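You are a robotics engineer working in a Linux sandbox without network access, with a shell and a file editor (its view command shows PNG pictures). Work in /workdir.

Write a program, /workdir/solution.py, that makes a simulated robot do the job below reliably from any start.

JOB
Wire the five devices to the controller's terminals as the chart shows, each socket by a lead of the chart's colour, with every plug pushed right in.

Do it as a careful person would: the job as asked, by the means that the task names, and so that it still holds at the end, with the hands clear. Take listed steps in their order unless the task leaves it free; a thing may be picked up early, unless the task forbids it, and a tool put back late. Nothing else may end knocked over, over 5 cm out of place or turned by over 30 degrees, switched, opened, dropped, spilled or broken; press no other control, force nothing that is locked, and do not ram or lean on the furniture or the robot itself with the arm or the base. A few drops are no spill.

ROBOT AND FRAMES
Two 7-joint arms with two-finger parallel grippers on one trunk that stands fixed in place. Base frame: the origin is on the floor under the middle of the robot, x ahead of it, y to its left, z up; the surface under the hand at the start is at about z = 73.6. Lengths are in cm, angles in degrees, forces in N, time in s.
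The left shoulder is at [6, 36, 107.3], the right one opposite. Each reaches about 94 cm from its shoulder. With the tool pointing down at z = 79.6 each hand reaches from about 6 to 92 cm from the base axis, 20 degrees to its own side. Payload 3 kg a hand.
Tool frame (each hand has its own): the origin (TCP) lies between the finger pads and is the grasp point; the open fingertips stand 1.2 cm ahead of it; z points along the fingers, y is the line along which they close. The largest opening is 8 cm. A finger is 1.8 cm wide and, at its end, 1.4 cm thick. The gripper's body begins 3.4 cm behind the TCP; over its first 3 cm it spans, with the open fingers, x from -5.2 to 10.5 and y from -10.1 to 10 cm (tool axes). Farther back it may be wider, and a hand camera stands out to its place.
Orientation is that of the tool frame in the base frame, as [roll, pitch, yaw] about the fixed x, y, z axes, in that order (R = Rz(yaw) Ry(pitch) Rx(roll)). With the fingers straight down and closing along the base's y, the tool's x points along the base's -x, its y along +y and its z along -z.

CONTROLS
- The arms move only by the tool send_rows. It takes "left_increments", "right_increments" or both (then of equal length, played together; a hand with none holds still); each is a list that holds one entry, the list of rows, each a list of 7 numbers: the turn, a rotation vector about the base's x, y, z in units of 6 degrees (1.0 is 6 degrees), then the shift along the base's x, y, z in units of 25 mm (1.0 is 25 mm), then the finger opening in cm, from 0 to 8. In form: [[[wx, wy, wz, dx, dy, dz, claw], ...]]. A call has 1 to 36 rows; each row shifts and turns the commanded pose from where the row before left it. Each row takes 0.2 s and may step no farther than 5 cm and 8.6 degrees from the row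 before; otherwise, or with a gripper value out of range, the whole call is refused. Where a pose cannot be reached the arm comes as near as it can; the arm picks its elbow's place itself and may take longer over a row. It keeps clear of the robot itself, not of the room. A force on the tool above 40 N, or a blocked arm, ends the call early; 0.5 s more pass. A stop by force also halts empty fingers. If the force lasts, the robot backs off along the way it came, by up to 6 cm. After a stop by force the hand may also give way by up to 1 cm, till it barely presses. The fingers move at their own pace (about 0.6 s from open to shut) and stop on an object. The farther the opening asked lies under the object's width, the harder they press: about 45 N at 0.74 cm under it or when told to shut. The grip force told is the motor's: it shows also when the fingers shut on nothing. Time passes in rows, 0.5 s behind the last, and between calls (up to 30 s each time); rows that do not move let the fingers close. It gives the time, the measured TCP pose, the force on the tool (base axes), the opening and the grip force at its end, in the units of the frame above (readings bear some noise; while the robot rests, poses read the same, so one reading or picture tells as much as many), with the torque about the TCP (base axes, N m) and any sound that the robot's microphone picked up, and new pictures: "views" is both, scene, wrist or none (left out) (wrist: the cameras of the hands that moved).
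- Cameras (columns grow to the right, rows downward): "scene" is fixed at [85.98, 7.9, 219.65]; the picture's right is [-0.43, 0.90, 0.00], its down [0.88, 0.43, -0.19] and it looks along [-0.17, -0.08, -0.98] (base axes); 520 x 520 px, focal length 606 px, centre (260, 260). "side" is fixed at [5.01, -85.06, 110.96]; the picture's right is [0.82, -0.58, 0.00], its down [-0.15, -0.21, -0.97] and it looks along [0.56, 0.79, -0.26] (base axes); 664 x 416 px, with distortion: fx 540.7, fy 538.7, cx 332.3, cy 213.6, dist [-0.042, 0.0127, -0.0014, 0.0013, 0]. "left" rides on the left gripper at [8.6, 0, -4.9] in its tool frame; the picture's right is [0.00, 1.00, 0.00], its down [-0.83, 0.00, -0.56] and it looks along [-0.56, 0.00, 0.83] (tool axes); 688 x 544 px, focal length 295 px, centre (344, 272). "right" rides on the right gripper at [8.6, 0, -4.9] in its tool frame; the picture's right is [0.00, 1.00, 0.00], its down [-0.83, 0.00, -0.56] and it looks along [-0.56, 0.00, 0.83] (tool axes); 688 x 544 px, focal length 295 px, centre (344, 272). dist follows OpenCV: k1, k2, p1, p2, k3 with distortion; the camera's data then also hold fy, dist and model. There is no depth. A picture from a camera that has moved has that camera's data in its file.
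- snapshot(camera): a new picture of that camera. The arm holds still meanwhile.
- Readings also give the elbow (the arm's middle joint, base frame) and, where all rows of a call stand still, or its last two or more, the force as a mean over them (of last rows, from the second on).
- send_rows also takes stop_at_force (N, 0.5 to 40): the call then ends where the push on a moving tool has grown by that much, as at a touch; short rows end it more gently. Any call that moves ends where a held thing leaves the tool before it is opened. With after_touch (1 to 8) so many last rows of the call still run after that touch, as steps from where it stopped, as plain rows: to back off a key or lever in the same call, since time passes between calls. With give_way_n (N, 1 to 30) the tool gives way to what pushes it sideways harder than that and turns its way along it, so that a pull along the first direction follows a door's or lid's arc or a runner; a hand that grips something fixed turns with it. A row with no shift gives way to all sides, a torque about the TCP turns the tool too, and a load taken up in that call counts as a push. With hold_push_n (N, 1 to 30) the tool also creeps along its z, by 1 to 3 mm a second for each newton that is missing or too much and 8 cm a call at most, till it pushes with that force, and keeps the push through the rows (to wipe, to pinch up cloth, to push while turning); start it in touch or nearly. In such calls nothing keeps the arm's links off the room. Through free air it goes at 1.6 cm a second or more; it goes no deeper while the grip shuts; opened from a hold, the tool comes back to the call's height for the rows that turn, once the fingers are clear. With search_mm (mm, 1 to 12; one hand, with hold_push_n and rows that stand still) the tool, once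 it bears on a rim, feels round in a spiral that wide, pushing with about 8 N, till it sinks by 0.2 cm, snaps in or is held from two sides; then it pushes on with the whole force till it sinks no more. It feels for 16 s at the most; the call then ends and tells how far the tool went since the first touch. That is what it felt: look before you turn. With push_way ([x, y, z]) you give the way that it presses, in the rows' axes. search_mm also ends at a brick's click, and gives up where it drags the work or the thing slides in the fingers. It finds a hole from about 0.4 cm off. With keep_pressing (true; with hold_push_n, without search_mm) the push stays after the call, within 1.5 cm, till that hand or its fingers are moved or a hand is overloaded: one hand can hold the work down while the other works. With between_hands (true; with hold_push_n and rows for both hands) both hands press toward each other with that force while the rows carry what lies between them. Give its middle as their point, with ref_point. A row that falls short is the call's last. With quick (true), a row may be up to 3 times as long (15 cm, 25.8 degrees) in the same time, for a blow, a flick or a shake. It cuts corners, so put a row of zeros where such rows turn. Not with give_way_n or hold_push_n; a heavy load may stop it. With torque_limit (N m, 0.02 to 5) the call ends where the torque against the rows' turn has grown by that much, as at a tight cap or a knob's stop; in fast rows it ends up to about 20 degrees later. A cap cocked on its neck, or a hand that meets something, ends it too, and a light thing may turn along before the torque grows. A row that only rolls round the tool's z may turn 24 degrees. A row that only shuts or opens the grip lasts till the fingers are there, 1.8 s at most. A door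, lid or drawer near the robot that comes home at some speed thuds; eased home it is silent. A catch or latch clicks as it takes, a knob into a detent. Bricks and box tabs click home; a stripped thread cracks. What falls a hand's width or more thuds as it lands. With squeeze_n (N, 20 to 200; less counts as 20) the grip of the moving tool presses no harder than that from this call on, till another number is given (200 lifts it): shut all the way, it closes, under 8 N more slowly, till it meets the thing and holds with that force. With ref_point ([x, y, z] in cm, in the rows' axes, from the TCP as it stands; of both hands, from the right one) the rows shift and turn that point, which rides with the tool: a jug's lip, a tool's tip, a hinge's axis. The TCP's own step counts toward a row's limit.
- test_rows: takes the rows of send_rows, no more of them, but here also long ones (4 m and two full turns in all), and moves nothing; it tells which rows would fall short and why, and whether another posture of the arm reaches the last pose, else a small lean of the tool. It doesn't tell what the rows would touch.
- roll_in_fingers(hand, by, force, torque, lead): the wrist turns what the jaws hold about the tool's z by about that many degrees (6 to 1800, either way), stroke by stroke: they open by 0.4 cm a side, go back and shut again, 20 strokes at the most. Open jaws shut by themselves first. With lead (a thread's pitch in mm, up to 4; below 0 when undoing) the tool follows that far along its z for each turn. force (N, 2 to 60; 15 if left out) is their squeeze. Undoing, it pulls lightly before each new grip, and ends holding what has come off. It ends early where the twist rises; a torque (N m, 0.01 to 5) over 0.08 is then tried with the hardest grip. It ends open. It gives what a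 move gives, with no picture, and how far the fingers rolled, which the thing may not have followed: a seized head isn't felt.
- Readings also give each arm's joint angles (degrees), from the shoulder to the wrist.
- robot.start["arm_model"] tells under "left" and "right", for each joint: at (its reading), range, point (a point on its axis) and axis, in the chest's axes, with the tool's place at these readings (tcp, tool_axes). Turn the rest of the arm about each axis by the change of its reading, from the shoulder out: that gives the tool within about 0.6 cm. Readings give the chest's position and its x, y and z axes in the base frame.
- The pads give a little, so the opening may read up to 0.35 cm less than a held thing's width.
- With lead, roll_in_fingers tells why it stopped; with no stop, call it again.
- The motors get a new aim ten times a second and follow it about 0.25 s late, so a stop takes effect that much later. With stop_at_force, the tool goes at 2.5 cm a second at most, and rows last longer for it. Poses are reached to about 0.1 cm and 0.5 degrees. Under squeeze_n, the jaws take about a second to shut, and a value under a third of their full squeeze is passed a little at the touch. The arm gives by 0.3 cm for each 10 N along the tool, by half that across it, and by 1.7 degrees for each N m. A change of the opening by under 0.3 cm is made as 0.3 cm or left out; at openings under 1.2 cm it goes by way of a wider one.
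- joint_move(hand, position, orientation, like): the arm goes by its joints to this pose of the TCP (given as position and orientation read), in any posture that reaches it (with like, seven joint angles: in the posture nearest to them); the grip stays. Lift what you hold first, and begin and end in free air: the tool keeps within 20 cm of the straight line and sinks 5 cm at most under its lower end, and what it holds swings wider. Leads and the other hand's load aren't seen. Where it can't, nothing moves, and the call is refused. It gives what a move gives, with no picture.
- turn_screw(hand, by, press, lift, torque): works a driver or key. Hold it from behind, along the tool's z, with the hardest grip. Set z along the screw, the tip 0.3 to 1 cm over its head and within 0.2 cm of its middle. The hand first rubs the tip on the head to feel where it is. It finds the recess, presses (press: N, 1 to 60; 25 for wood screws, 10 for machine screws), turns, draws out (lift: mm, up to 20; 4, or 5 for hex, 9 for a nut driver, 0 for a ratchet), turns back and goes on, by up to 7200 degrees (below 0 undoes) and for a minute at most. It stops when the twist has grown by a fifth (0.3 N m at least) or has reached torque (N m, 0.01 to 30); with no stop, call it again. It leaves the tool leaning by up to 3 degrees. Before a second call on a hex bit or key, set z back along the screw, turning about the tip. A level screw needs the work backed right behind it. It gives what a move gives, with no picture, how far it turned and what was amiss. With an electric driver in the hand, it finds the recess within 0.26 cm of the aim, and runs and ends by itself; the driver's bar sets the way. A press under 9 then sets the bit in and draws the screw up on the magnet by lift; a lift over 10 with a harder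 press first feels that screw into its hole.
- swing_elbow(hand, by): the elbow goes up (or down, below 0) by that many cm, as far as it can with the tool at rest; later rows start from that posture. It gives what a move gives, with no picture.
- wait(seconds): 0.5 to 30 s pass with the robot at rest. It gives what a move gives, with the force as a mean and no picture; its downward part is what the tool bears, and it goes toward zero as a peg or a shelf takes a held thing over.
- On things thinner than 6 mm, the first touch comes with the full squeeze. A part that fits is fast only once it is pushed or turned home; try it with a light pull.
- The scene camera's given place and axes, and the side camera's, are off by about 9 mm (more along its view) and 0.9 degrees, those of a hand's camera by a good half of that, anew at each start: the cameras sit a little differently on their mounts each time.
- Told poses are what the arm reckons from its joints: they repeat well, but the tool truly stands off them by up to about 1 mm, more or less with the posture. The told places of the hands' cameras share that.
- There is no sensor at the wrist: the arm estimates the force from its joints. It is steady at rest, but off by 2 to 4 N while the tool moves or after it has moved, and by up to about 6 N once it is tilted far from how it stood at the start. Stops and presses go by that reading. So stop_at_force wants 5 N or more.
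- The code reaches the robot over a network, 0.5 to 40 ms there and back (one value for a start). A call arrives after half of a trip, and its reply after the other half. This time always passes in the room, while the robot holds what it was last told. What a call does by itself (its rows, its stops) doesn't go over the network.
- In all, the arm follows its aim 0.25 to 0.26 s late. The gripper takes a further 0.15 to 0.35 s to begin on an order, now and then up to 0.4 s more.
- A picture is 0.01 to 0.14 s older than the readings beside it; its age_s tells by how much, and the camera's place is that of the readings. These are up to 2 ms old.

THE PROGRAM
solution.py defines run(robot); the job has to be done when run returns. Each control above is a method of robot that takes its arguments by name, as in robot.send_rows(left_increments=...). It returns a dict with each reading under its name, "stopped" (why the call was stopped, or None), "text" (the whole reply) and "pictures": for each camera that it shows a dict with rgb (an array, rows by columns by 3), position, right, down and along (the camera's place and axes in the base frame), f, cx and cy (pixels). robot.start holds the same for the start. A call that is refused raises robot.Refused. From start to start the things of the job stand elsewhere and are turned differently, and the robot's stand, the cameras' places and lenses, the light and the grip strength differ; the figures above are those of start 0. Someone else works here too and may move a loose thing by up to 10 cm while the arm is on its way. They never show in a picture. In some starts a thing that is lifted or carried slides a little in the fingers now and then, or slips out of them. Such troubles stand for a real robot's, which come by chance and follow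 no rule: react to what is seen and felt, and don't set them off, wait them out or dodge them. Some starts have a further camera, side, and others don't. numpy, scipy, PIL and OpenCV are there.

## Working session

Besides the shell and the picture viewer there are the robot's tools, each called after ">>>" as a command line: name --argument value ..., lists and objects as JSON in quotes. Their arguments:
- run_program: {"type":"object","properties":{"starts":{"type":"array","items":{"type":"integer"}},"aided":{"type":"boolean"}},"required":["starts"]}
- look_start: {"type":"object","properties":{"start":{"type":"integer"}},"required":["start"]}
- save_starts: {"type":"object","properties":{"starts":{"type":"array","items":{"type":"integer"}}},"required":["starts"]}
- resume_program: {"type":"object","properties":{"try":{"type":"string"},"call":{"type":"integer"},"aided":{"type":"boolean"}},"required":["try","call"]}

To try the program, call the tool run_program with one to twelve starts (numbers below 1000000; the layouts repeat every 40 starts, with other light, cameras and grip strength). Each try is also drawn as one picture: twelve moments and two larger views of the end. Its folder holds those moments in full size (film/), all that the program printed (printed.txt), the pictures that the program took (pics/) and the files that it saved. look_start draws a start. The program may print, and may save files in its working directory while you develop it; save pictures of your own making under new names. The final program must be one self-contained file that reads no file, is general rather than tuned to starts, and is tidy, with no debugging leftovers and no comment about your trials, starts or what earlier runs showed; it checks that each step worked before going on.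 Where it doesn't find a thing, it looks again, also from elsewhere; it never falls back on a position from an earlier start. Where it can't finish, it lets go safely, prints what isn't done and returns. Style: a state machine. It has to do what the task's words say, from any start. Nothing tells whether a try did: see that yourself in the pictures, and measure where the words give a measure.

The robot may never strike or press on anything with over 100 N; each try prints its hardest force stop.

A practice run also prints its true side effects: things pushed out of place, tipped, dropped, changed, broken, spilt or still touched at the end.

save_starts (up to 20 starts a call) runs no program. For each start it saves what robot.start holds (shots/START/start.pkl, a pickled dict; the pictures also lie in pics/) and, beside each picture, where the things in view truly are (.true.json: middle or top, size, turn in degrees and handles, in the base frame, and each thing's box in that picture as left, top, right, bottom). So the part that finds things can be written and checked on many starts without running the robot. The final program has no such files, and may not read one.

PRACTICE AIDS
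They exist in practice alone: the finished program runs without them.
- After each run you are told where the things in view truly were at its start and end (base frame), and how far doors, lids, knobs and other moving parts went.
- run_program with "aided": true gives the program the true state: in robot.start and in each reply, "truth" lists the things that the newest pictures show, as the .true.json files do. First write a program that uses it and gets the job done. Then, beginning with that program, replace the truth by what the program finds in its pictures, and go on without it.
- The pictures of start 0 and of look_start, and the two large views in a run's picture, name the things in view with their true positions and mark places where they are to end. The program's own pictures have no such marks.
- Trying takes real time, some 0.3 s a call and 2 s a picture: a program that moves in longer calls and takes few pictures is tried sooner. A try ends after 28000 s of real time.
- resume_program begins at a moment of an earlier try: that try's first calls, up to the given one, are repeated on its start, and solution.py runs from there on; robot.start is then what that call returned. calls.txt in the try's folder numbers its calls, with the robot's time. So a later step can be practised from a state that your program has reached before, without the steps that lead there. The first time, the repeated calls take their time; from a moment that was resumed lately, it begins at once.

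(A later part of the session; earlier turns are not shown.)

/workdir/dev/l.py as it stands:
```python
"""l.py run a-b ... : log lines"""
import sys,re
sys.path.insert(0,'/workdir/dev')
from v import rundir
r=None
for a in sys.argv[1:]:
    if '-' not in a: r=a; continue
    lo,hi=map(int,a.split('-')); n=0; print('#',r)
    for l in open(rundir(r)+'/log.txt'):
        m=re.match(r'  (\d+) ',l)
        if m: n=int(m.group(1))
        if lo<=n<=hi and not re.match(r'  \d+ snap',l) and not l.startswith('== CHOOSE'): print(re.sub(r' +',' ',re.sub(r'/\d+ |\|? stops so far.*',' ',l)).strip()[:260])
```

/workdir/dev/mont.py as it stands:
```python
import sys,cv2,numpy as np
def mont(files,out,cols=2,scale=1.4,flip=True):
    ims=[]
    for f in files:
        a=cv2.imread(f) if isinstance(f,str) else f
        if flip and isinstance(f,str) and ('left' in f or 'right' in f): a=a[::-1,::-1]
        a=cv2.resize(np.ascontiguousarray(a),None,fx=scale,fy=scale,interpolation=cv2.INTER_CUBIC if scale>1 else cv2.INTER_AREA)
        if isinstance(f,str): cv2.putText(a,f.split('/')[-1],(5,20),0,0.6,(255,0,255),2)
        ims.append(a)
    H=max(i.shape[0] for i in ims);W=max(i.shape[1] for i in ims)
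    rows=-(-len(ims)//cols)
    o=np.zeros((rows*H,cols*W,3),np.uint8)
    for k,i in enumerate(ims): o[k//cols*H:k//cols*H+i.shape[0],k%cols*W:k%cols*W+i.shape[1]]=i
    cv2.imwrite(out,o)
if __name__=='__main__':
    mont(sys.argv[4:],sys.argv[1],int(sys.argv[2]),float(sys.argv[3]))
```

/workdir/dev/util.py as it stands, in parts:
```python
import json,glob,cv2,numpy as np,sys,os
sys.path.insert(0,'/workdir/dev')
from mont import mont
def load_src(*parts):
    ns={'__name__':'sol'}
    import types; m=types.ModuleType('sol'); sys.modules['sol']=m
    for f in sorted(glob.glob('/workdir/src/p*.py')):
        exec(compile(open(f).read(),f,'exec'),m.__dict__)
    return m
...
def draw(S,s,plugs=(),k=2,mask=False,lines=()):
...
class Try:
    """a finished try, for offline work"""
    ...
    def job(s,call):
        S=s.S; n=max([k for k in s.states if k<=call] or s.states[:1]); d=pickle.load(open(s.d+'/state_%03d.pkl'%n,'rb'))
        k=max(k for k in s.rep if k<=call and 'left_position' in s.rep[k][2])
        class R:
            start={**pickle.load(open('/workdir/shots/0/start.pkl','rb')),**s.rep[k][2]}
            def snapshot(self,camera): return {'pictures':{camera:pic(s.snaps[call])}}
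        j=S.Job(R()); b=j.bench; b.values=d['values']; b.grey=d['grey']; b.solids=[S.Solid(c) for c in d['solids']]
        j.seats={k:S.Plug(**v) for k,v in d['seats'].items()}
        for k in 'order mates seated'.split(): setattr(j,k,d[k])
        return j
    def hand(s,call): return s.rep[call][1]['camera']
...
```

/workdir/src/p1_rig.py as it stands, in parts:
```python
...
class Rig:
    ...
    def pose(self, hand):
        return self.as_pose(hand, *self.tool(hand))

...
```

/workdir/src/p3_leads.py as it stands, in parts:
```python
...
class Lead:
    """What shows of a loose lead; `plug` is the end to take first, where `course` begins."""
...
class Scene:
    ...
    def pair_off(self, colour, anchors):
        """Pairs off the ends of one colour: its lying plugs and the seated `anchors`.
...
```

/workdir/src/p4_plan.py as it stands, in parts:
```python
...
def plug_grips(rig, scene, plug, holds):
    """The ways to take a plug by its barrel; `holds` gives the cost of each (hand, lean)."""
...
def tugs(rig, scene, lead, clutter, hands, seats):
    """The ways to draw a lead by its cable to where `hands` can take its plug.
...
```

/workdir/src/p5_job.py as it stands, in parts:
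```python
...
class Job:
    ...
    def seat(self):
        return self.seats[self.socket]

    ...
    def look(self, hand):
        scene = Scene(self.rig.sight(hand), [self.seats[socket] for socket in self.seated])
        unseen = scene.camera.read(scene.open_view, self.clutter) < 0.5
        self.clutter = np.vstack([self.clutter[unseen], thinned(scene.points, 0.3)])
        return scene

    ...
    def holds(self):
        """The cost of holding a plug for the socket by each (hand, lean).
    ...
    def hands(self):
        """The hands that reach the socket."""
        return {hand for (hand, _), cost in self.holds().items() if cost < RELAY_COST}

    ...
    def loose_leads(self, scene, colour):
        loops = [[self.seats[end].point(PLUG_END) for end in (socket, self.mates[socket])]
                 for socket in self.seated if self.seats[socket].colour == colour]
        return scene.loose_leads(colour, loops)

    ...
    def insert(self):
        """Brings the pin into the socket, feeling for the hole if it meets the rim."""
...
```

View /workdir/tmp/m.png

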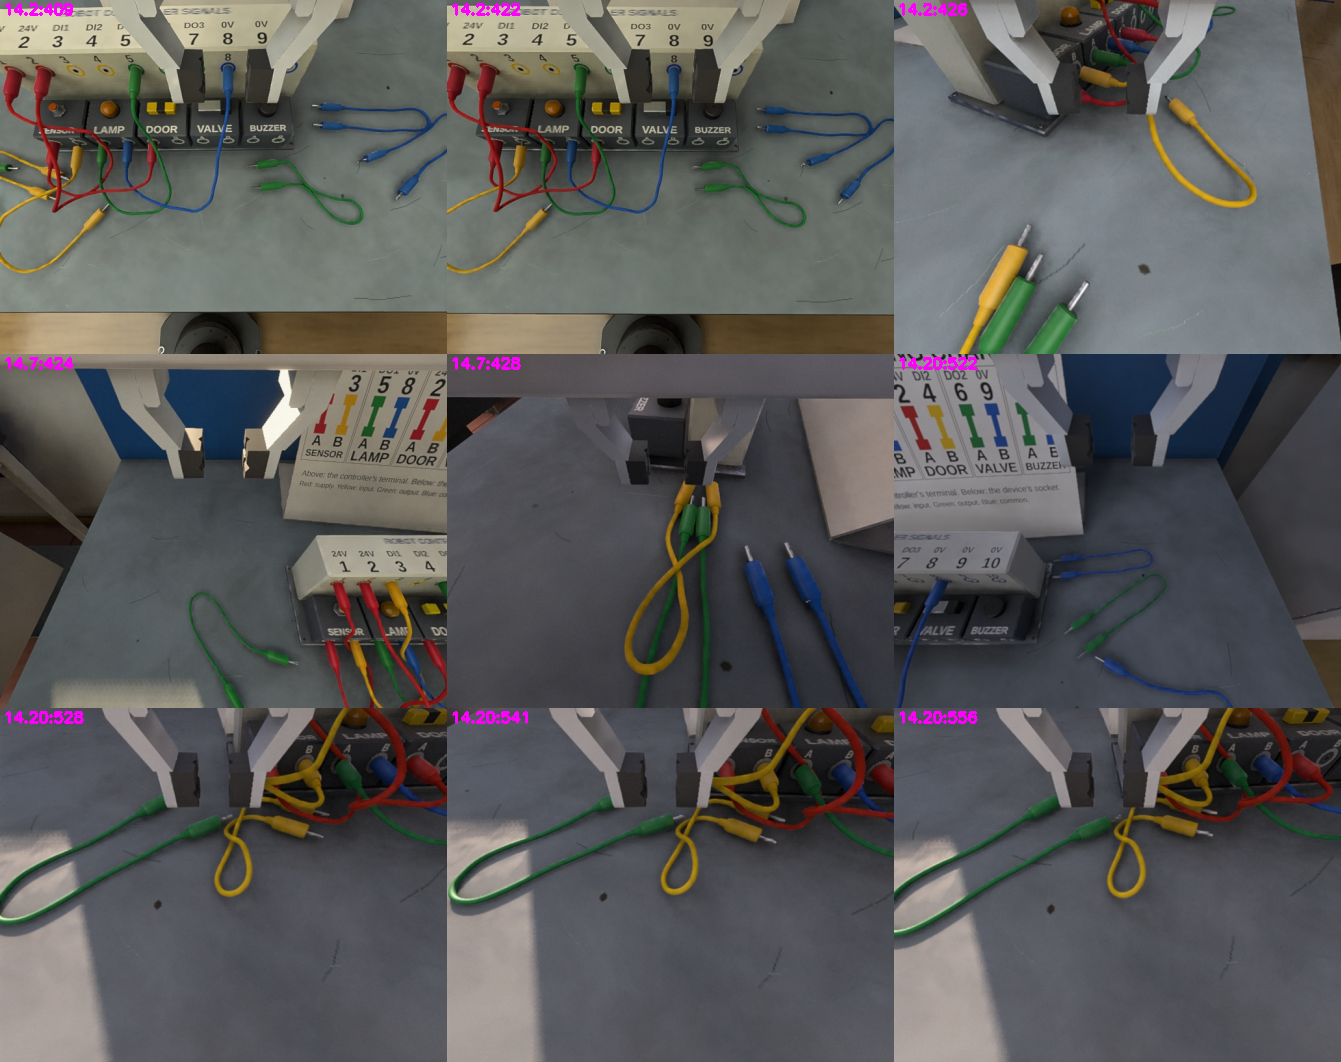

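```bash
cd /workdir && grep -h "== TUG" runs/014_start13/log.txt | head -14 | sed 's/  */ /g'; grep -h "== TUG D3" runs/014_start7/log.txt| sed 's/  */ /g';  grep -h "== TUG D0" runs/014_start4/log.txt| sed 's/  */ /g'; python3 dev/v.py 14.13 4 0.6 crop=40,120,640,544 24 35 46 57 68 80 531 552 573 594 615 657 14.4:24 35 57 79 14.7:227 240 253 14.2:630
```

```text
== TUG D0 try 1 left cost 13.02 [-12.35 15.71 1.2 ] y73 t0 red [-5. -8.66 0. ]
== TUG D0 try 2 left cost 11.20 [-16.18 12.63 1.2 ] y-89 t0 red [ 0. 25. 0.]
== TUG D0 try 3 left cost 16.99 [-11.81 32.44 1.2 ] y71 t0 red [0. 7. 0.]
== TUG D0 try 4 left cost 17.87 [-17.47 36.49 1.2 ] y72 t0 red [ 0. 14. 0.]
== TUG D0 try 5 left cost 21.11 [-15.43 49.97 1.2 ] y-4 t0 red [3.5 6.06 0. ]
== TUG D2 try 1 right cost 15.07 [ -3.29 -26.4 1.2 ] y-61 t0 green [-7. 0. 0.]
== TUG D4 try 1 left cost 21.94 [-8.44 39.47 1.2 ] y40 t0 red [-2. -3.46 0. ]
== TUG D4 try 2 left cost 20.84 [-11.23 35.35 1.2 ] y42 t0 red [-1.81 -6.76 0. ]
== TUG D4 try 3 left cost 17.79 [-10.27 43.92 1.2 ] y-73 t0 red [1.81 6.76 0. ]
== TUG D4 try 4 left cost 20.16 [-13.65 32.51 1.2 ] y62 t0 red [-3.5 -6.06 0. ]
== TUG D4 try 5 left cost 17.71 [-10.45 42.6 1.2 ] y-74 t0 red [3.5 6.06 0. ]
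== TUG D4 try 6 left cost 20.27 [-12.47 33.43 1.2 ] y47 t0 red [-3.5 -6.06 0. ]
== TUG D4 try 7 left cost 17.85 [-9.5 40.62 1.2 ] y-73 t0 red [3.5 6.06 0. ]
== TUG D4 try 9 left cost 8.82 [-17.79 1.51 1.2 ] y-38 t0 red [ 0. 14. 0.]
== TUG D3 try 1 right cost 17.97 [ -9.15 -11.7 1.25] y52 t12 yellow [ 17.68 -17.68 0. ]
== TUG D3 try 2 right cost 19.33 [ 0.33 -38.65 1.2 ] y31 t0 blue [-17.68 -17.68 0. ]
== TUG D3 try 3 left cost 17.01 [ 5.94 27.5 1.2 ] y-99 t0 blue [2.83 2.83 0. ]
== TUG D0 try 1 left cost 13.51 [-7.53 13.49 1.2 ] y27 t0 red [-8.66 -5. 0. ]
== TUG D0 try 2 left cost 11.50 [-16.52 8.71 1.2 ] y41 t0 red [ 1.81 -6.76 0. ]
== TUG D0 try 3 left cost 9.74 [-14.92 2.38 1.2 ] y55 t0 red [ 2.83 -2.83 0. ]
== TUG D0 try 4 left cost 9.27 [-7.35 10.39 1.2 ] y8 t0 red [-6.06 3.5 0. ]
== TUG D0 try 5 left cost 9.46 [-10.59 13.45 1.2 ] y-48 t0 red [-4.95 4.95 0. ]
```

View /workdir/tmp/m.png

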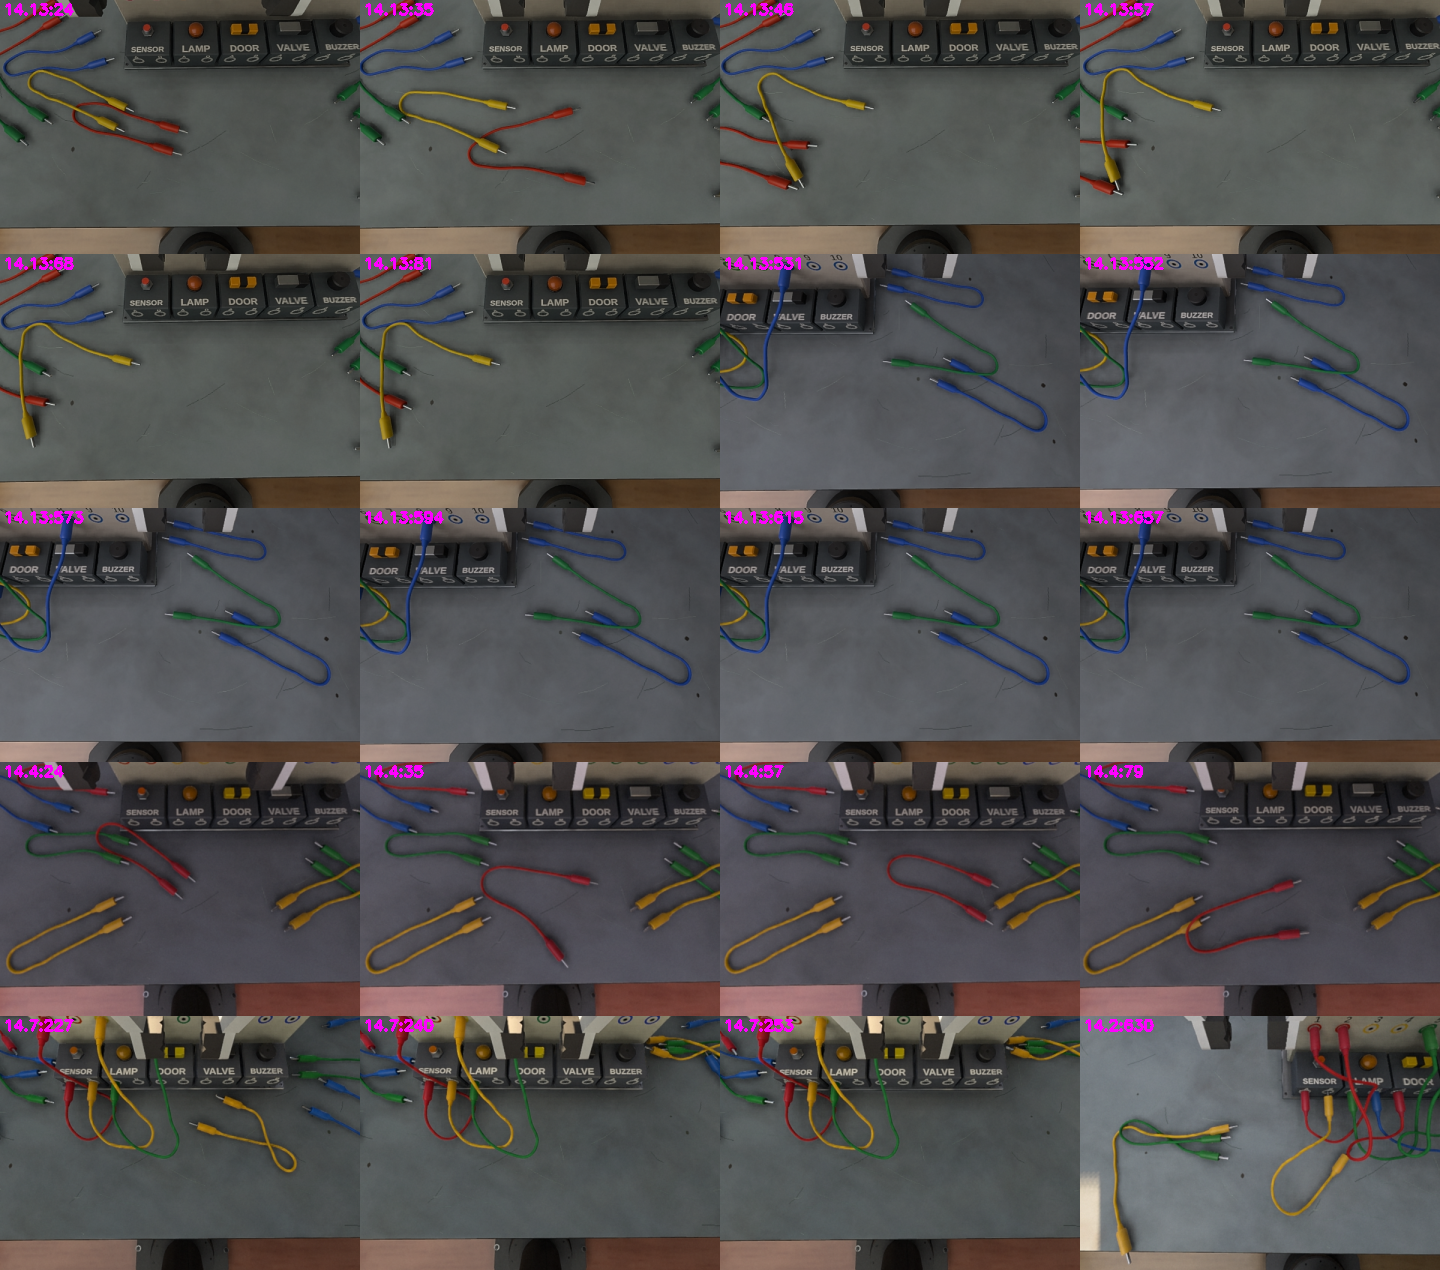

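```bash
cd /workdir && cat > dev/why.py <<'EOF'
"""why.py run:call:socket ..."""
import sys; sys.path.insert(0,'/workdir/dev')
from util import *
np.set_printoptions(suppress=True,precision=1,linewidth=200)
S=load_src(); ims=[]
for a in sys.argv[1:]:
    r,c,so=a.split(':'); T=Try(S,r); c=min(k for k in T.snaps if k>=int(c)); j=T.job(c); j.socket=('DT'.index(so[0]),int(so[1]))
    j.clutter=pickle.load(open(T.d+'/state_%03d.pkl'%max(k for k in T.states if k<=c),'rb'))['clutter'].astype(float)
    sc=j.look(T.hand(c)); print(a,'plugs',[(p.middle[:2],round(p.yaw)) for p in sc.plugs if p.colour==j.seat.colour])
    if j.anchor:
        po=sc.pair_off(j.seat.colour,[j.anchor]); p,course=po[j.anchor]; leads=[S.Lead(j.seat.colour,course,p,None,course)]
    else: leads=j.loose_leads(sc,j.seat.colour)
    for l in leads:
        g=sorted(S.plug_grips(j.rig,sc,l.plug,j.holds()),key=lambda g:g.cost) if l.plug else []
        t=sorted(S.tugs(j.rig,sc,l,j.clutter,j.hands(),[]),key=lambda g:g.cost) if not j.anchor else []
        print('  lead',len(l.points),l.plug and l.plug.middle[:2],l.partner and l.partner.middle[:2],'grips',[(x.hand[0],round(float(x.cost),1)) for x in g[:3]],'tugs',[(x.hand[0],round(float(x.cost),1),x.pose.place[:2],x.pull[:2]) for x in t[:1]])
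    ims.append(draw(S,sc.sight,sc.plugs,1,True,[l.course for l in leads if l.course is not None])[100:])
mont(ims,'/workdir/tmp/m.png',2,1)
EOF
python3 dev/why.py 14.4:35:D0 14.13:35:D0 14.13:533:D4 14.13:575:D4 14.2:630:D8 14.20:222:T2
```

```text
14.4:35:D0 plugs [(array([-19.1,   6.5]), -141), (array([-8.7,  2.2]), -103)]
  lead 1331 [-8.7  2.2] [-19.1   6.5] grips [] tugs [('l', 6.6, array([-16.5,   8.7]), array([ 1.8, -6.8]))]
14.13:35:D0 plugs [(array([-17.7,   4.2]), -103), (array([-8.1,  5.6]), -75), (array([ 8.7, 32.8]), -55)]
  lead 1177 [-8.1  5.6] [-17.7   4.2] grips [] tugs [('l', 6.0, array([-16.2,  12.6]), array([ 0., 25.]))]
  lead 134 None None grips [] tugs [('l', 4.0, array([ 6.8, 36. ]), array([ 3.5, -6.1]))]
  lead 76 None None grips [] tugs [('l', 4.1, array([ 6.4, 44.3]), array([ 0., 10.]))]
14.13:533:D4 plugs []
14.13:575:D4 plugs []
14.2:630:D8 plugs [(array([-7.4, 31.7]), -84), (array([-10. ,  31.9]), -99)]
  lead 1115 [-10.   31.9] [-7.4 31.7] grips [] tugs []
14.20:222:T2 plugs [(array([-15.3,   3.9]), -58), (array([-5.9, 15.1]), -120), (array([-2.9, 13.4]), -120)]
  lead 48 [-2.9 13.4] None grips [] tugs []
```

View /workdir/tmp/m.png

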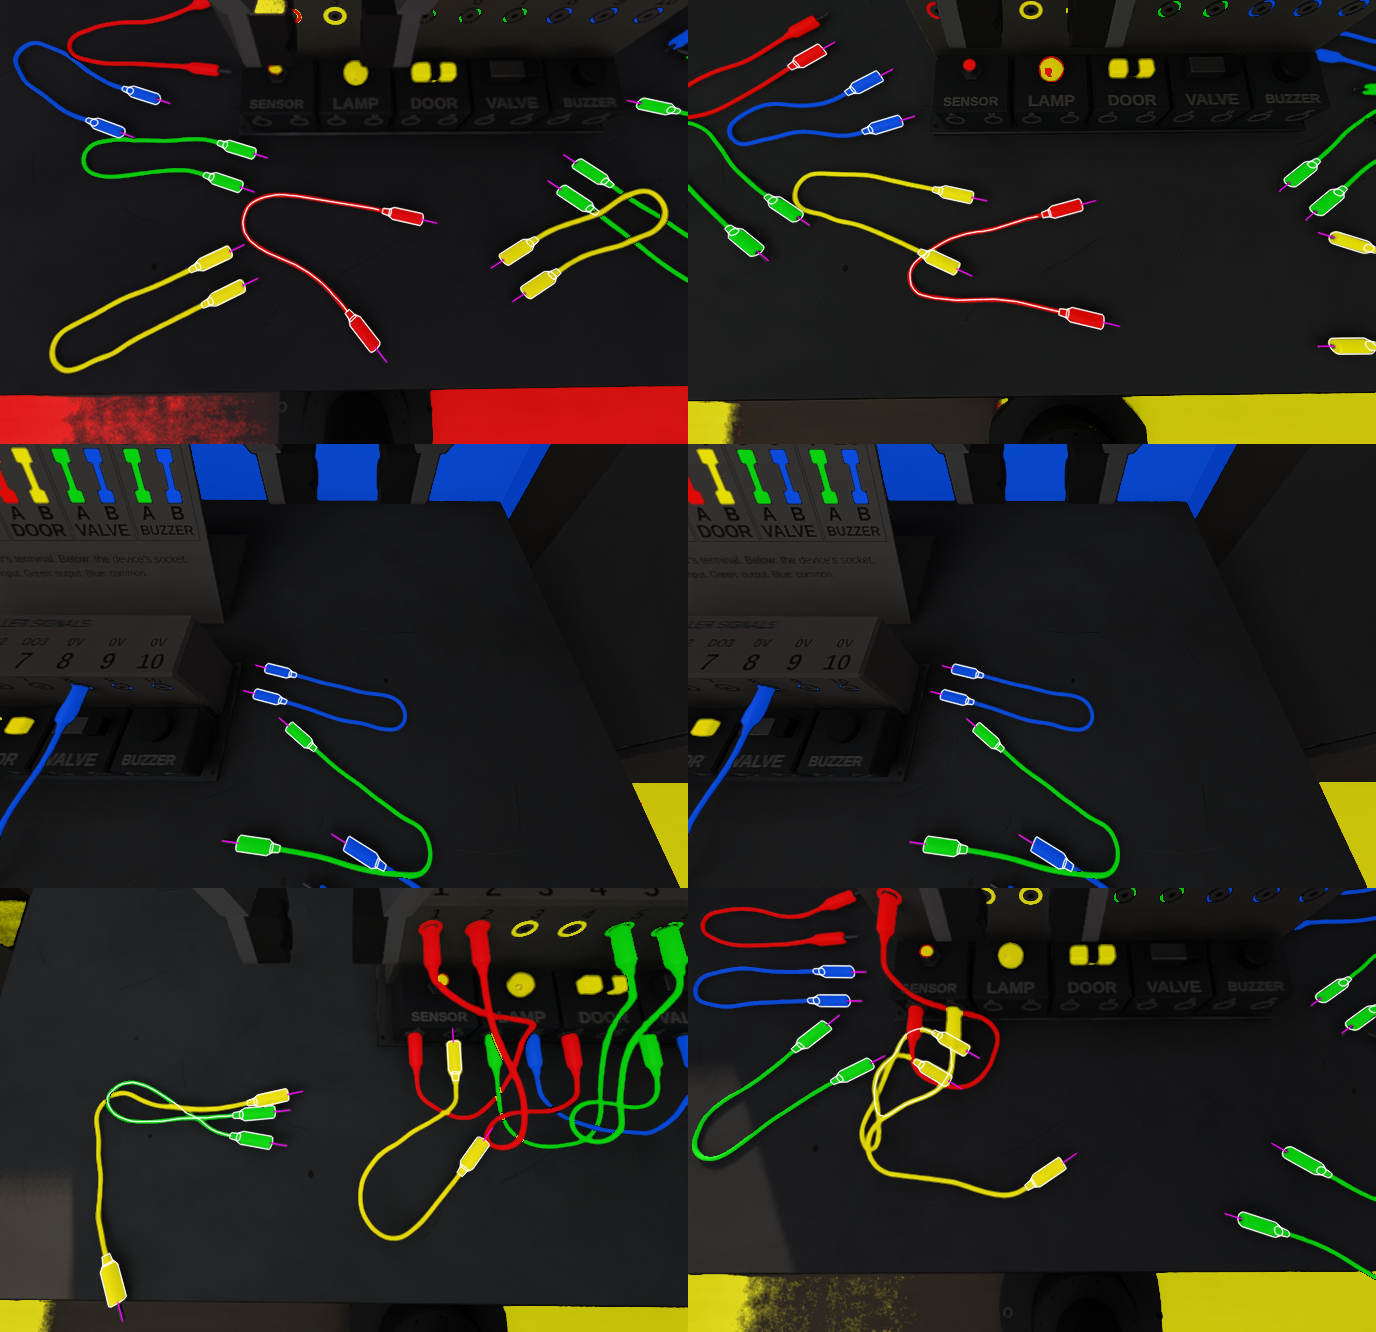

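```bash
cd /workdir && python3 dev/why.py 14.13:526:D4 14.13:547:D4 14.13:568:D4 14.13:589:D4 14.7:227:D5 14.20:72:D1
```

```text
14.13:526:D4 plugs [(array([-13.1,  31.7]), -113)]
  lead 1341 [-13.1  31.7] None grips [] tugs [('l', 3.7, array([-8.4, 39.5]), array([-2. , -3.5]))]
14.13:547:D4 plugs [(array([-15.7,  53.7]), 151), (array([-15.7,  28.3]), -118)]
  lead 304 None None grips [] tugs [('l', 4.0, array([-11.2,  35.4]), array([-1.8, -6.8]))]
14.13:568:D4 plugs [(array([-14.6,  49.5]), 132), (array([-18.3,  22.3]), -123)]
  lead 275 None None grips [] tugs [('l', 3.4, array([-10.3,  43.9]), array([3.5, 6.1]))]
14.13:589:D4 plugs [(array([-15.9,  27.7]), -114), (array([-13.7,  54.7]), 134)]
  lead 296 None None grips [] tugs [('l', 3.5, array([-13.6,  32.5]), array([-3.5, -6.1]))]
14.7:227:D5 plugs [(array([ -2.8, -10.4]), 66), (array([-7.4, -5.8]), 70)]
  lead 1379 [ -2.8 -10.4] [-7.4 -5.8] grips [] tugs [('r', 14.4, array([ -5.6, -15. ]), array([-7.,  0.]))]
14.20:72:D1 plugs [(array([-5.8, 15.1]), -119), (array([-2.8, 13.5]), -119), (array([ -7.7, -14. ]), 119), (array([ -4.7, -12.4]), 118)]
  lead 1302 [-2.8 13.5] [-5.8 15.1] grips [] tugs [('l', 11.6, array([-2.6, 18.8]), array([21.7, 12.5]))]
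  lead 358 [ -7.7 -14. ] [ -4.7 -12.4] grips [] tugs []
  lead 91 None None grips [] tugs [('r', 4.6, array([ -9.6, -23.3]), array([-6.1, -3.5]))]
```

View /workdir/tmp/m.png

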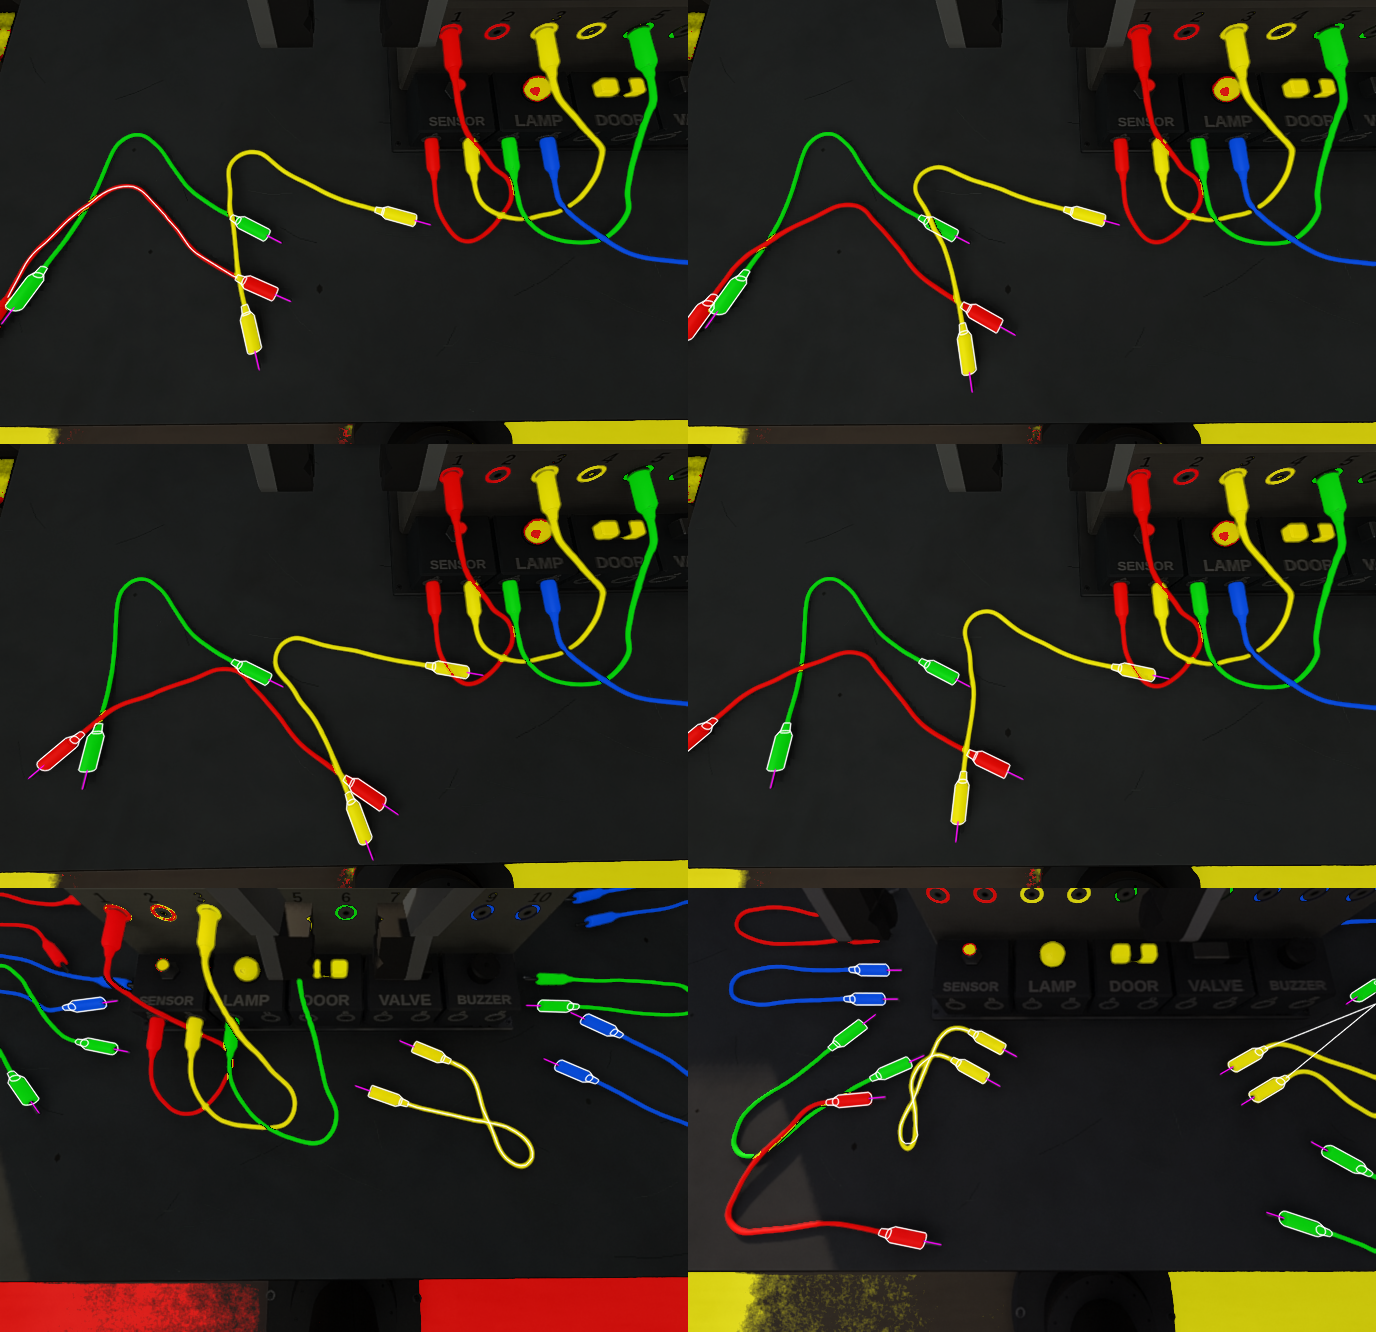

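```bash
cd /workdir && python3 dev/l.py 14.1 225-228 14.13 1943-1946 14.23 151-155 14.4 362-366 14.5 142-147 14.6 27-30 14.8 949-951 14.8 963-965 835-836 | sed 's/(the readings are.*//; s/the force on the tool passed its limit//' | cut -c1-150;  python3 dev/v.py 14.1 4 0.8 crop=140,60,550,400 224 14.13:1941 14.23:151 14.4:362 14.5:142 14.6:27 14.8:947 961
```

```text
# 14.1
225 363.0 l[-5.15 19.1 3.38] y-61 t-0.0 F[1 3 1] w2.29
226 364.5 l[-5.11 19.09 1.28] y-61 t-0.0 F[0 4 6] w2.29
227 365.5 l[-5.25 18.92 1.31] y-61 t-0.1 F[0 2 1] w1.29 STOP  at 40 N 
228 366.4 l[-5.08 19.02 1.32] y-61 t-0.1 F[1 2 2] w2.00
# 14.13
1943 3219.9 r[-16.3 -7.36 1.16] y41 t-0.0 F[2 2 3] w1.56
1944 3221.2 r[-16.3 -7.36 1.16] y41 t-0.0 F[2 2 2] w0.30
1945 3224.5 r[-14.22 -2.93 2.82] y39 t0.3 F[ 3 -3 -1] w0.27 STOP  at 40 N 
1946 3226.5 r[-14.17 -3. 2.78] y39 t0.3 F[-1 1 0] w1.98
# 14.23
FIT green [-13.61 -8.69 0.65] y95.4 p-1.3 d [0.06 0.04 0.03] dy0.2 dp-1.5 [0.97 0. 0.99 0. ] c19
152 240.7 r[-13.61 -9.44 3.5 ] y96 t14.3 F[-2 -1 1] w2.05
153 242.4 r[-13.59 -9.38 1.39] y96 t14.3 F[-1 -2 2] w2.05 STOP  at 40 N 
154 243.7 r[-13.6 -9.38 1.4 ] y96 t14.3 F[-1 -1 0] w1.14
== CARRY D2 try 1 right cost 0.83 [-13.55 -9.4 1.29] y95 t14 green None
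155 250.8 r[-5.52 9.25 14.98] y0 t15.1 F[-1 -2 1] w1.14
# 14.4
FIT green [-11.5 -0.56 0.8 ] y-59.2 p-8.0 d [ 0.04 -0.06 0.21] dy-0.7 dp-8.0 [0.96 0. 0.99 0. ] c21
363 588.8 l[-11.79 0.08 3.49] y-59 t6.8 F[ 0 0 -1] w2.80
364 590.6 l[-11.83 -0.07 1.32] y-59 t7.2 F[0 0 1] w2.80 STOP  at 40 N 
365 592.0 l[-11.84 -0.07 1.33] y-59 t7.2 F[0 0 1] w1.08
== CARRY D2 try 2 left cost 0.12 [-11.81 -0.03 1.26] y-59 t7 green None
366 599.8 l[-5.37 8.84 15.06] y-0 t15.1 F[1 0 0] w1.08
# 14.5
FIT green [-21.5 -13.81 0.57] y90.6 p-0.4 d [ 0.04 0.06 -0.06] dy1.1 dp-0.8 [0.96 0. 0.99 0. ] c24
143 217.5 r[-21.52 -14.58 3.45] y91 t14.2 F[0 0 1] w1.99
144 219.1 r[-21.54 -14.72 1.39] y91 t14.4 F[ 1 -2 4] w2.01
145 220.1 r[-21.61 -14.67 1.39] y91 t14.6 F[2 1 2] w1.18 STOP  at 81 N 
== CARRY D2 try 1 right cost 0.54 [-21.5 -14.61 1.29] y91 t14 green None
146 221.5 r[-21.62 -14.64 12.19] y91 t14.5 F[ 1 -1 0] w0.00 STOP the held thing left the tool heard: thud
147 222.8 r[-21.62 -14.64 12.2 ] y91 t14.6 F[ 0 -2 1] w1.99
# 14.6
28 35.0 l[-11.78 18.21 3.38] y-17 t-0.3 F[ 1 0 -1] w1.87
29 36.8 l[-11.77 18.19 1.27] y-17 t0.1 F[ 1 -1 -1] w1.87 STOP  at 40 N 
30 38.1 l[-11.77 18.2 1.27] y-17 t0.1 F[ 1 -1 -1] w0.25
# 14.8
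949 855.5 l[-12.24 11.37 1.22] y-18 t0.1 F[2 1 1] w2.02
950 856.9 l[-12.24 11.37 1.22] y-18 t0.1 F[2 1 1] w0.26
951 859.9 l[-11.04 14.27 3.39] y-19 t1.2 F[ 8 -8 2] w0.26 STOP  at 48 N 
# 14.8
963 875.5 l[-10.06 13.98 1.21] y-24 t0.2 F[1 1 1] w1.78
964 876.8 l[-10.05 13.97 1.21] y-24 t0.2 F[1 1 0] w0.29
965 879.7 l[-9.49 15.54 3.13] y-26 t0.7 F[ 5 -10 0] w0.26 STOP  at 55 N 
# 14.8
835 763.5 l[-5.75 6.06 4.54] y1 t1.1 F[23 7 16] w1.20 heard: pop
== CARRY D3 try 2 left cost 0.00 [-1.91 5.3 3.45] y0 t0 blue None
836 765.5 l[-6.24 6.58 18. ] y1 t0.3 F[ 0 -3 -1] w1.10 STOP  at 48 N 
== SET_DOWN D3 try 2
```

View /workdir/tmp/m.png

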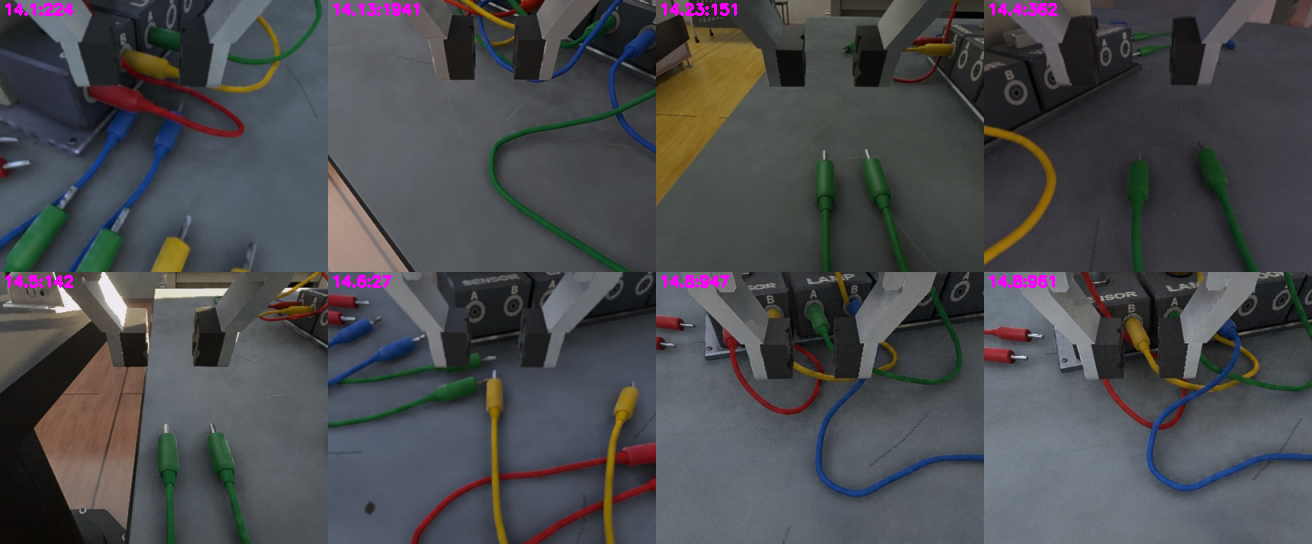

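```bash
cd /workdir && python3 dev/l.py 14.13 1345-1356 1293-1298 258-266 14.2 53-56 542-543 14.3 533-534 14.7 99-100 14.5 334-335 | cut -c1-190;  python3 dev/v.py 14.13 5 1.1 crop=220,20,470,260 1348 1356 1294 1302 259 14.2:56 543 14.3:534 14.7:100 14.5:335
```

```text
# 14.13
1345 2085.4 r[-13.8 -25.47 1.34] y-71 t14.7 F[-1 1 0] w1.10
== CARRY T6 try 1 right cost 0.76 [-13.87 -25.47 1.29] y-71 t15 green None
1346 2089.1 r[-0.9 -5.45 14.4 ] y0 t15.1 F[-3 1 0] w1.10
1347 2090.8 r[-0.93 -5.41 10.32] y-0 t15.1 F[0 1 0] w1.10
== ALIGN T6 try 1 off [-0.52 0. 0.91] lean 15.0 skew 0.0
FIT green [-0.28 -5.39 9.57] y-0.1 p-0.1 d [-0.09 0.02 -0. ] dy0.0 dp-0.1 [0.94 0. ] c34
FIT green [-0.25 -5.4 9.51] y-0.1 p-6.8 d [-0.05 0.01 -0.06] dy0.0 dp-6.9 [0.96 0.01] c19
1349 2092.7 r[ 1.41 -5.3 10.47] y-0 t21.8 F[-1 1 1] w1.10
1350 2093.8 r[ 2. -5.34 10.36] y0 t22.2 F[-3 1 0] w1.10
== INSERT T6 try 1 off [-0.45 0.01 0.95] lean 21.9 skew 0.0
1351 2095.4 r[ 2.31 -5.27 10.44] y-0 t22.2 F[-4 1 1] w1.10 STOP asked
1352 2112.3 r[ 2.78 -5.05 10.69] y0 t21.8 F[-8 5 -1] w1.10 the right tool went since the first touch: [0.45, 0.26, 0.26]
1353 2114.6 r[-0.65 -5.63 10.47] y-0 t21.9 F[1 2 0] w1.10
1354 2115.7 r[-3. -5.36 10.42] y0 t22.2 F[0 1 0] w1.10
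1355 2116.8 r[-0.93 -5.33 10.39] y0 t21.9 F[-1 1 1] w1.10
== ALIGN T6 try 1 off [-0.45 0.01 0.95] lean 21.9 skew 0.0
FIT green [-0.14 -5.3 9.67] y0.1 p-0.0 d [0.01 0.02 0. ] dy0.0 dp0.0 [0.64 0.01] c6
FIT green [-0.17 -5.31 9.9 ] y0.1 p29.1 d [-0.02 0.01 0.23] dy0.0 dp29.1 [0.89 0. ] c14
== SET_DOWN T6 try 1
# 14.13
1293 1988.3 l[ -5.41 -12.42 3.87] y0 t14.7 F[-2 -1 0] w1.10
== ALIGN D8 try 1 off [-0.54 0. 0.94] lean 14.7 skew 0.0
FIT green [ -4.57 -12.53 3.11] y0.1 p0.6 d [ 0.08 -0.11 0.01] dy0.0 dp0.6 [0.96 0.01] c49
FIT green [ -4.7 -12.54 3.12] y0.1 p3.3 d [-0.06 -0.12 0.03] dy0.0 dp3.4 [0.94 0. ] c41
1295 1989.7 l[ -4.82 -12.28 3.89] y0 t14.4 F[-1 0 0] w1.10
1296 1990.8 l[ -4.18 -12.27 3.97] y0 t14.0 F[ 1 -1 0] w1.10
== INSERT D8 try 1 off [-0.62 -0.11 0.95] lean 14.1 skew 0.0
1297 1992.3 l[ -3.85 -12.42 3.98] y-0 t14.0 F[-3 0 1] w1.10 STOP asked
1298 2009.4 l[ -3.68 -12.42 4.06] y-0 t13.4 F[-8 0 -1] w1.10 the left tool went since the first touch: [0.14, 0.01, 0.09]
# 14.13
258 436.0 l[-5.66 8.71 3.82] y0 t15.1 F[0 0 1] w1.10
== ALIGN D2 try 3 off [-0.53 0. 1.03] lean 15.2 skew 0.0
FIT green [-4.86 8.61 2.95] y0.2 p-0.9 d [ 0.03 -0.1 -0.01] dy0.0 dp-0.8 [0.97 0.03] c54
FIT green [-4.59 8.61 2.91] y0.2 p-4.3 d [ 0.3 -0.11 -0.05] dy0.0 dp-4.3 [0.99 0.07] c25
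260 437.3 l[-5.14 8.92 4.02] y-0 t19.3 F[-2 -1 0] w1.10
261 438.4 l[-4.46 8.99 3.95] y0 t19.4 F[-1 0 2] w1.10
== INSERT D2 try 3 off [-0.8 -0.11 1.16] lean 19.4 skew 0.0
262 440.7 l[-3.68 8.9 4.01] y0 t19.4 F[-1 -1 2] w1.10 STOP asked
263 441.4 l[-3.68 8.9 3.99] y0 t19.7 F[-9 1 3] w1.10
264 442.1 l[-3.68 8.89 4.01] y0 t19.3 F[-13 1 2] w1.10
265 442.8 l[-3.68 8.9 4. ] y0 t19.4 F[-16 1 4] w1.10
266 443.5 l[-3.68 8.95 4. ] y0 t19.6 F[-1 -1 1] w1.10
# 14.2
53 79.3 l[-14.71 3.06 1.25] y-76 t-0.0 F[0 0 0] w1.14
== CARRY T0 try 1 left cost 0.15 [-14.7 3.09 1.23] y-76 t-0 red None
54 83.0 l[-0.03 16.6 14.56] y-0 t-0.2 F[0 0 0] w1.10
55 84.7 l[-0.1 16.58 10.73] y0 t-0.1 F[1 0 1] w1.10
== ALIGN T0 try 1 off [-0.12 0. 0.63] lean 0.1 skew 0.0
FIT red [-0.04 16.63 10.1 ] y0.1 p0.8 d [-0.05 0.05 0. ] dy0.0 dp1.0 [0.95 0.1 ] c199
FIT red [-0.39 16.59 9.97] y0.1 p23.3 d [-0.4 0.02 -0.13] dy0.0 dp23.5 [0.93 0.01] c75
== SET_DOWN T0 try 1
# 14.2
542 928.5 l[-0.06 -1.87 10.7 ] y0 t-0.1 F[2 0 1] w1.10
== ALIGN T5 try 1 off [-0.11 0. 0.67] lean -0.1 skew 0.0
FIT green [-0.19 -1.85 10.03] y0.2 p1.1 d [-0.24 0.03 -0. ] dy0.0 dp1.1 [0.92 0.07] c213
FIT green [-0.45 -1.85 9.89] y0.2 p20.2 d [-0.5 0.02 -0.14] dy0.0 dp20.2 [0.91 0. ] c63
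== SET_DOWN T5 try 1
# 14.3
533 825.2 l[-0.06 -1.96 10.96] y0 t-0.2 F[ 1 -1 2] w1.12
== ALIGN T5 try 1 off [-0.11 0. 0.62] lean -0.1 skew 0.0
FIT green [-0.64 -1.94 10.34] y0.3 p0.6 d [-0.69 0.02 -0.01] dy0.0 dp0.7 [0.91 0.04] c246
FIT green [-0.78 -1.95 10.14] y0.3 p16.1 d [-0.83 0.01 -0.21] dy0.0 dp16.3 [0.88 0. ] c41
== SET_DOWN T5 try 1
# 14.7
99 155.8 l[-0.15 9.11 10.24] y0 t0.2 F[-1 0 -1] w1.06
== ALIGN T2 try 1 off [-0.17 0. 0.38] lean 0.3 skew 0.0
FIT yellow [-0.5 9.14 9.86] y0.4 p0.6 d [-0.52 0.04 -0. ] dy0.0 dp0.7 [0.9 0.07] c247
FIT yellow [-0.69 9.16 9.65] y0.4 p20.7 d [-0.71 0.06 -0.21] dy0.0 dp20.8 [0.87 0.02] c83
== SET_DOWN T2 try 1
# 14.5
334 548.5 l[-5.67 1.96 3.97] y-0 t14.9 F[ 0 -1 1] w1.18
== ALIGN D4 try 3 off [-0.59 0. 0.95] lean 14.9 skew 0.0
FIT red [-4.69 1.98 3.22] y-0.3 p1.0 d [0.16 0.03 0.01] dy0.0 dp1.0 [0.98 0.08] c85
FIT red [-4.81 1.96 3.29] y-0.3 p7.2 d [0.04 0.01 0.08] dy0.0 dp7.3 [0.94 0.01] c44
== SET_DOWN D4 try 3
```

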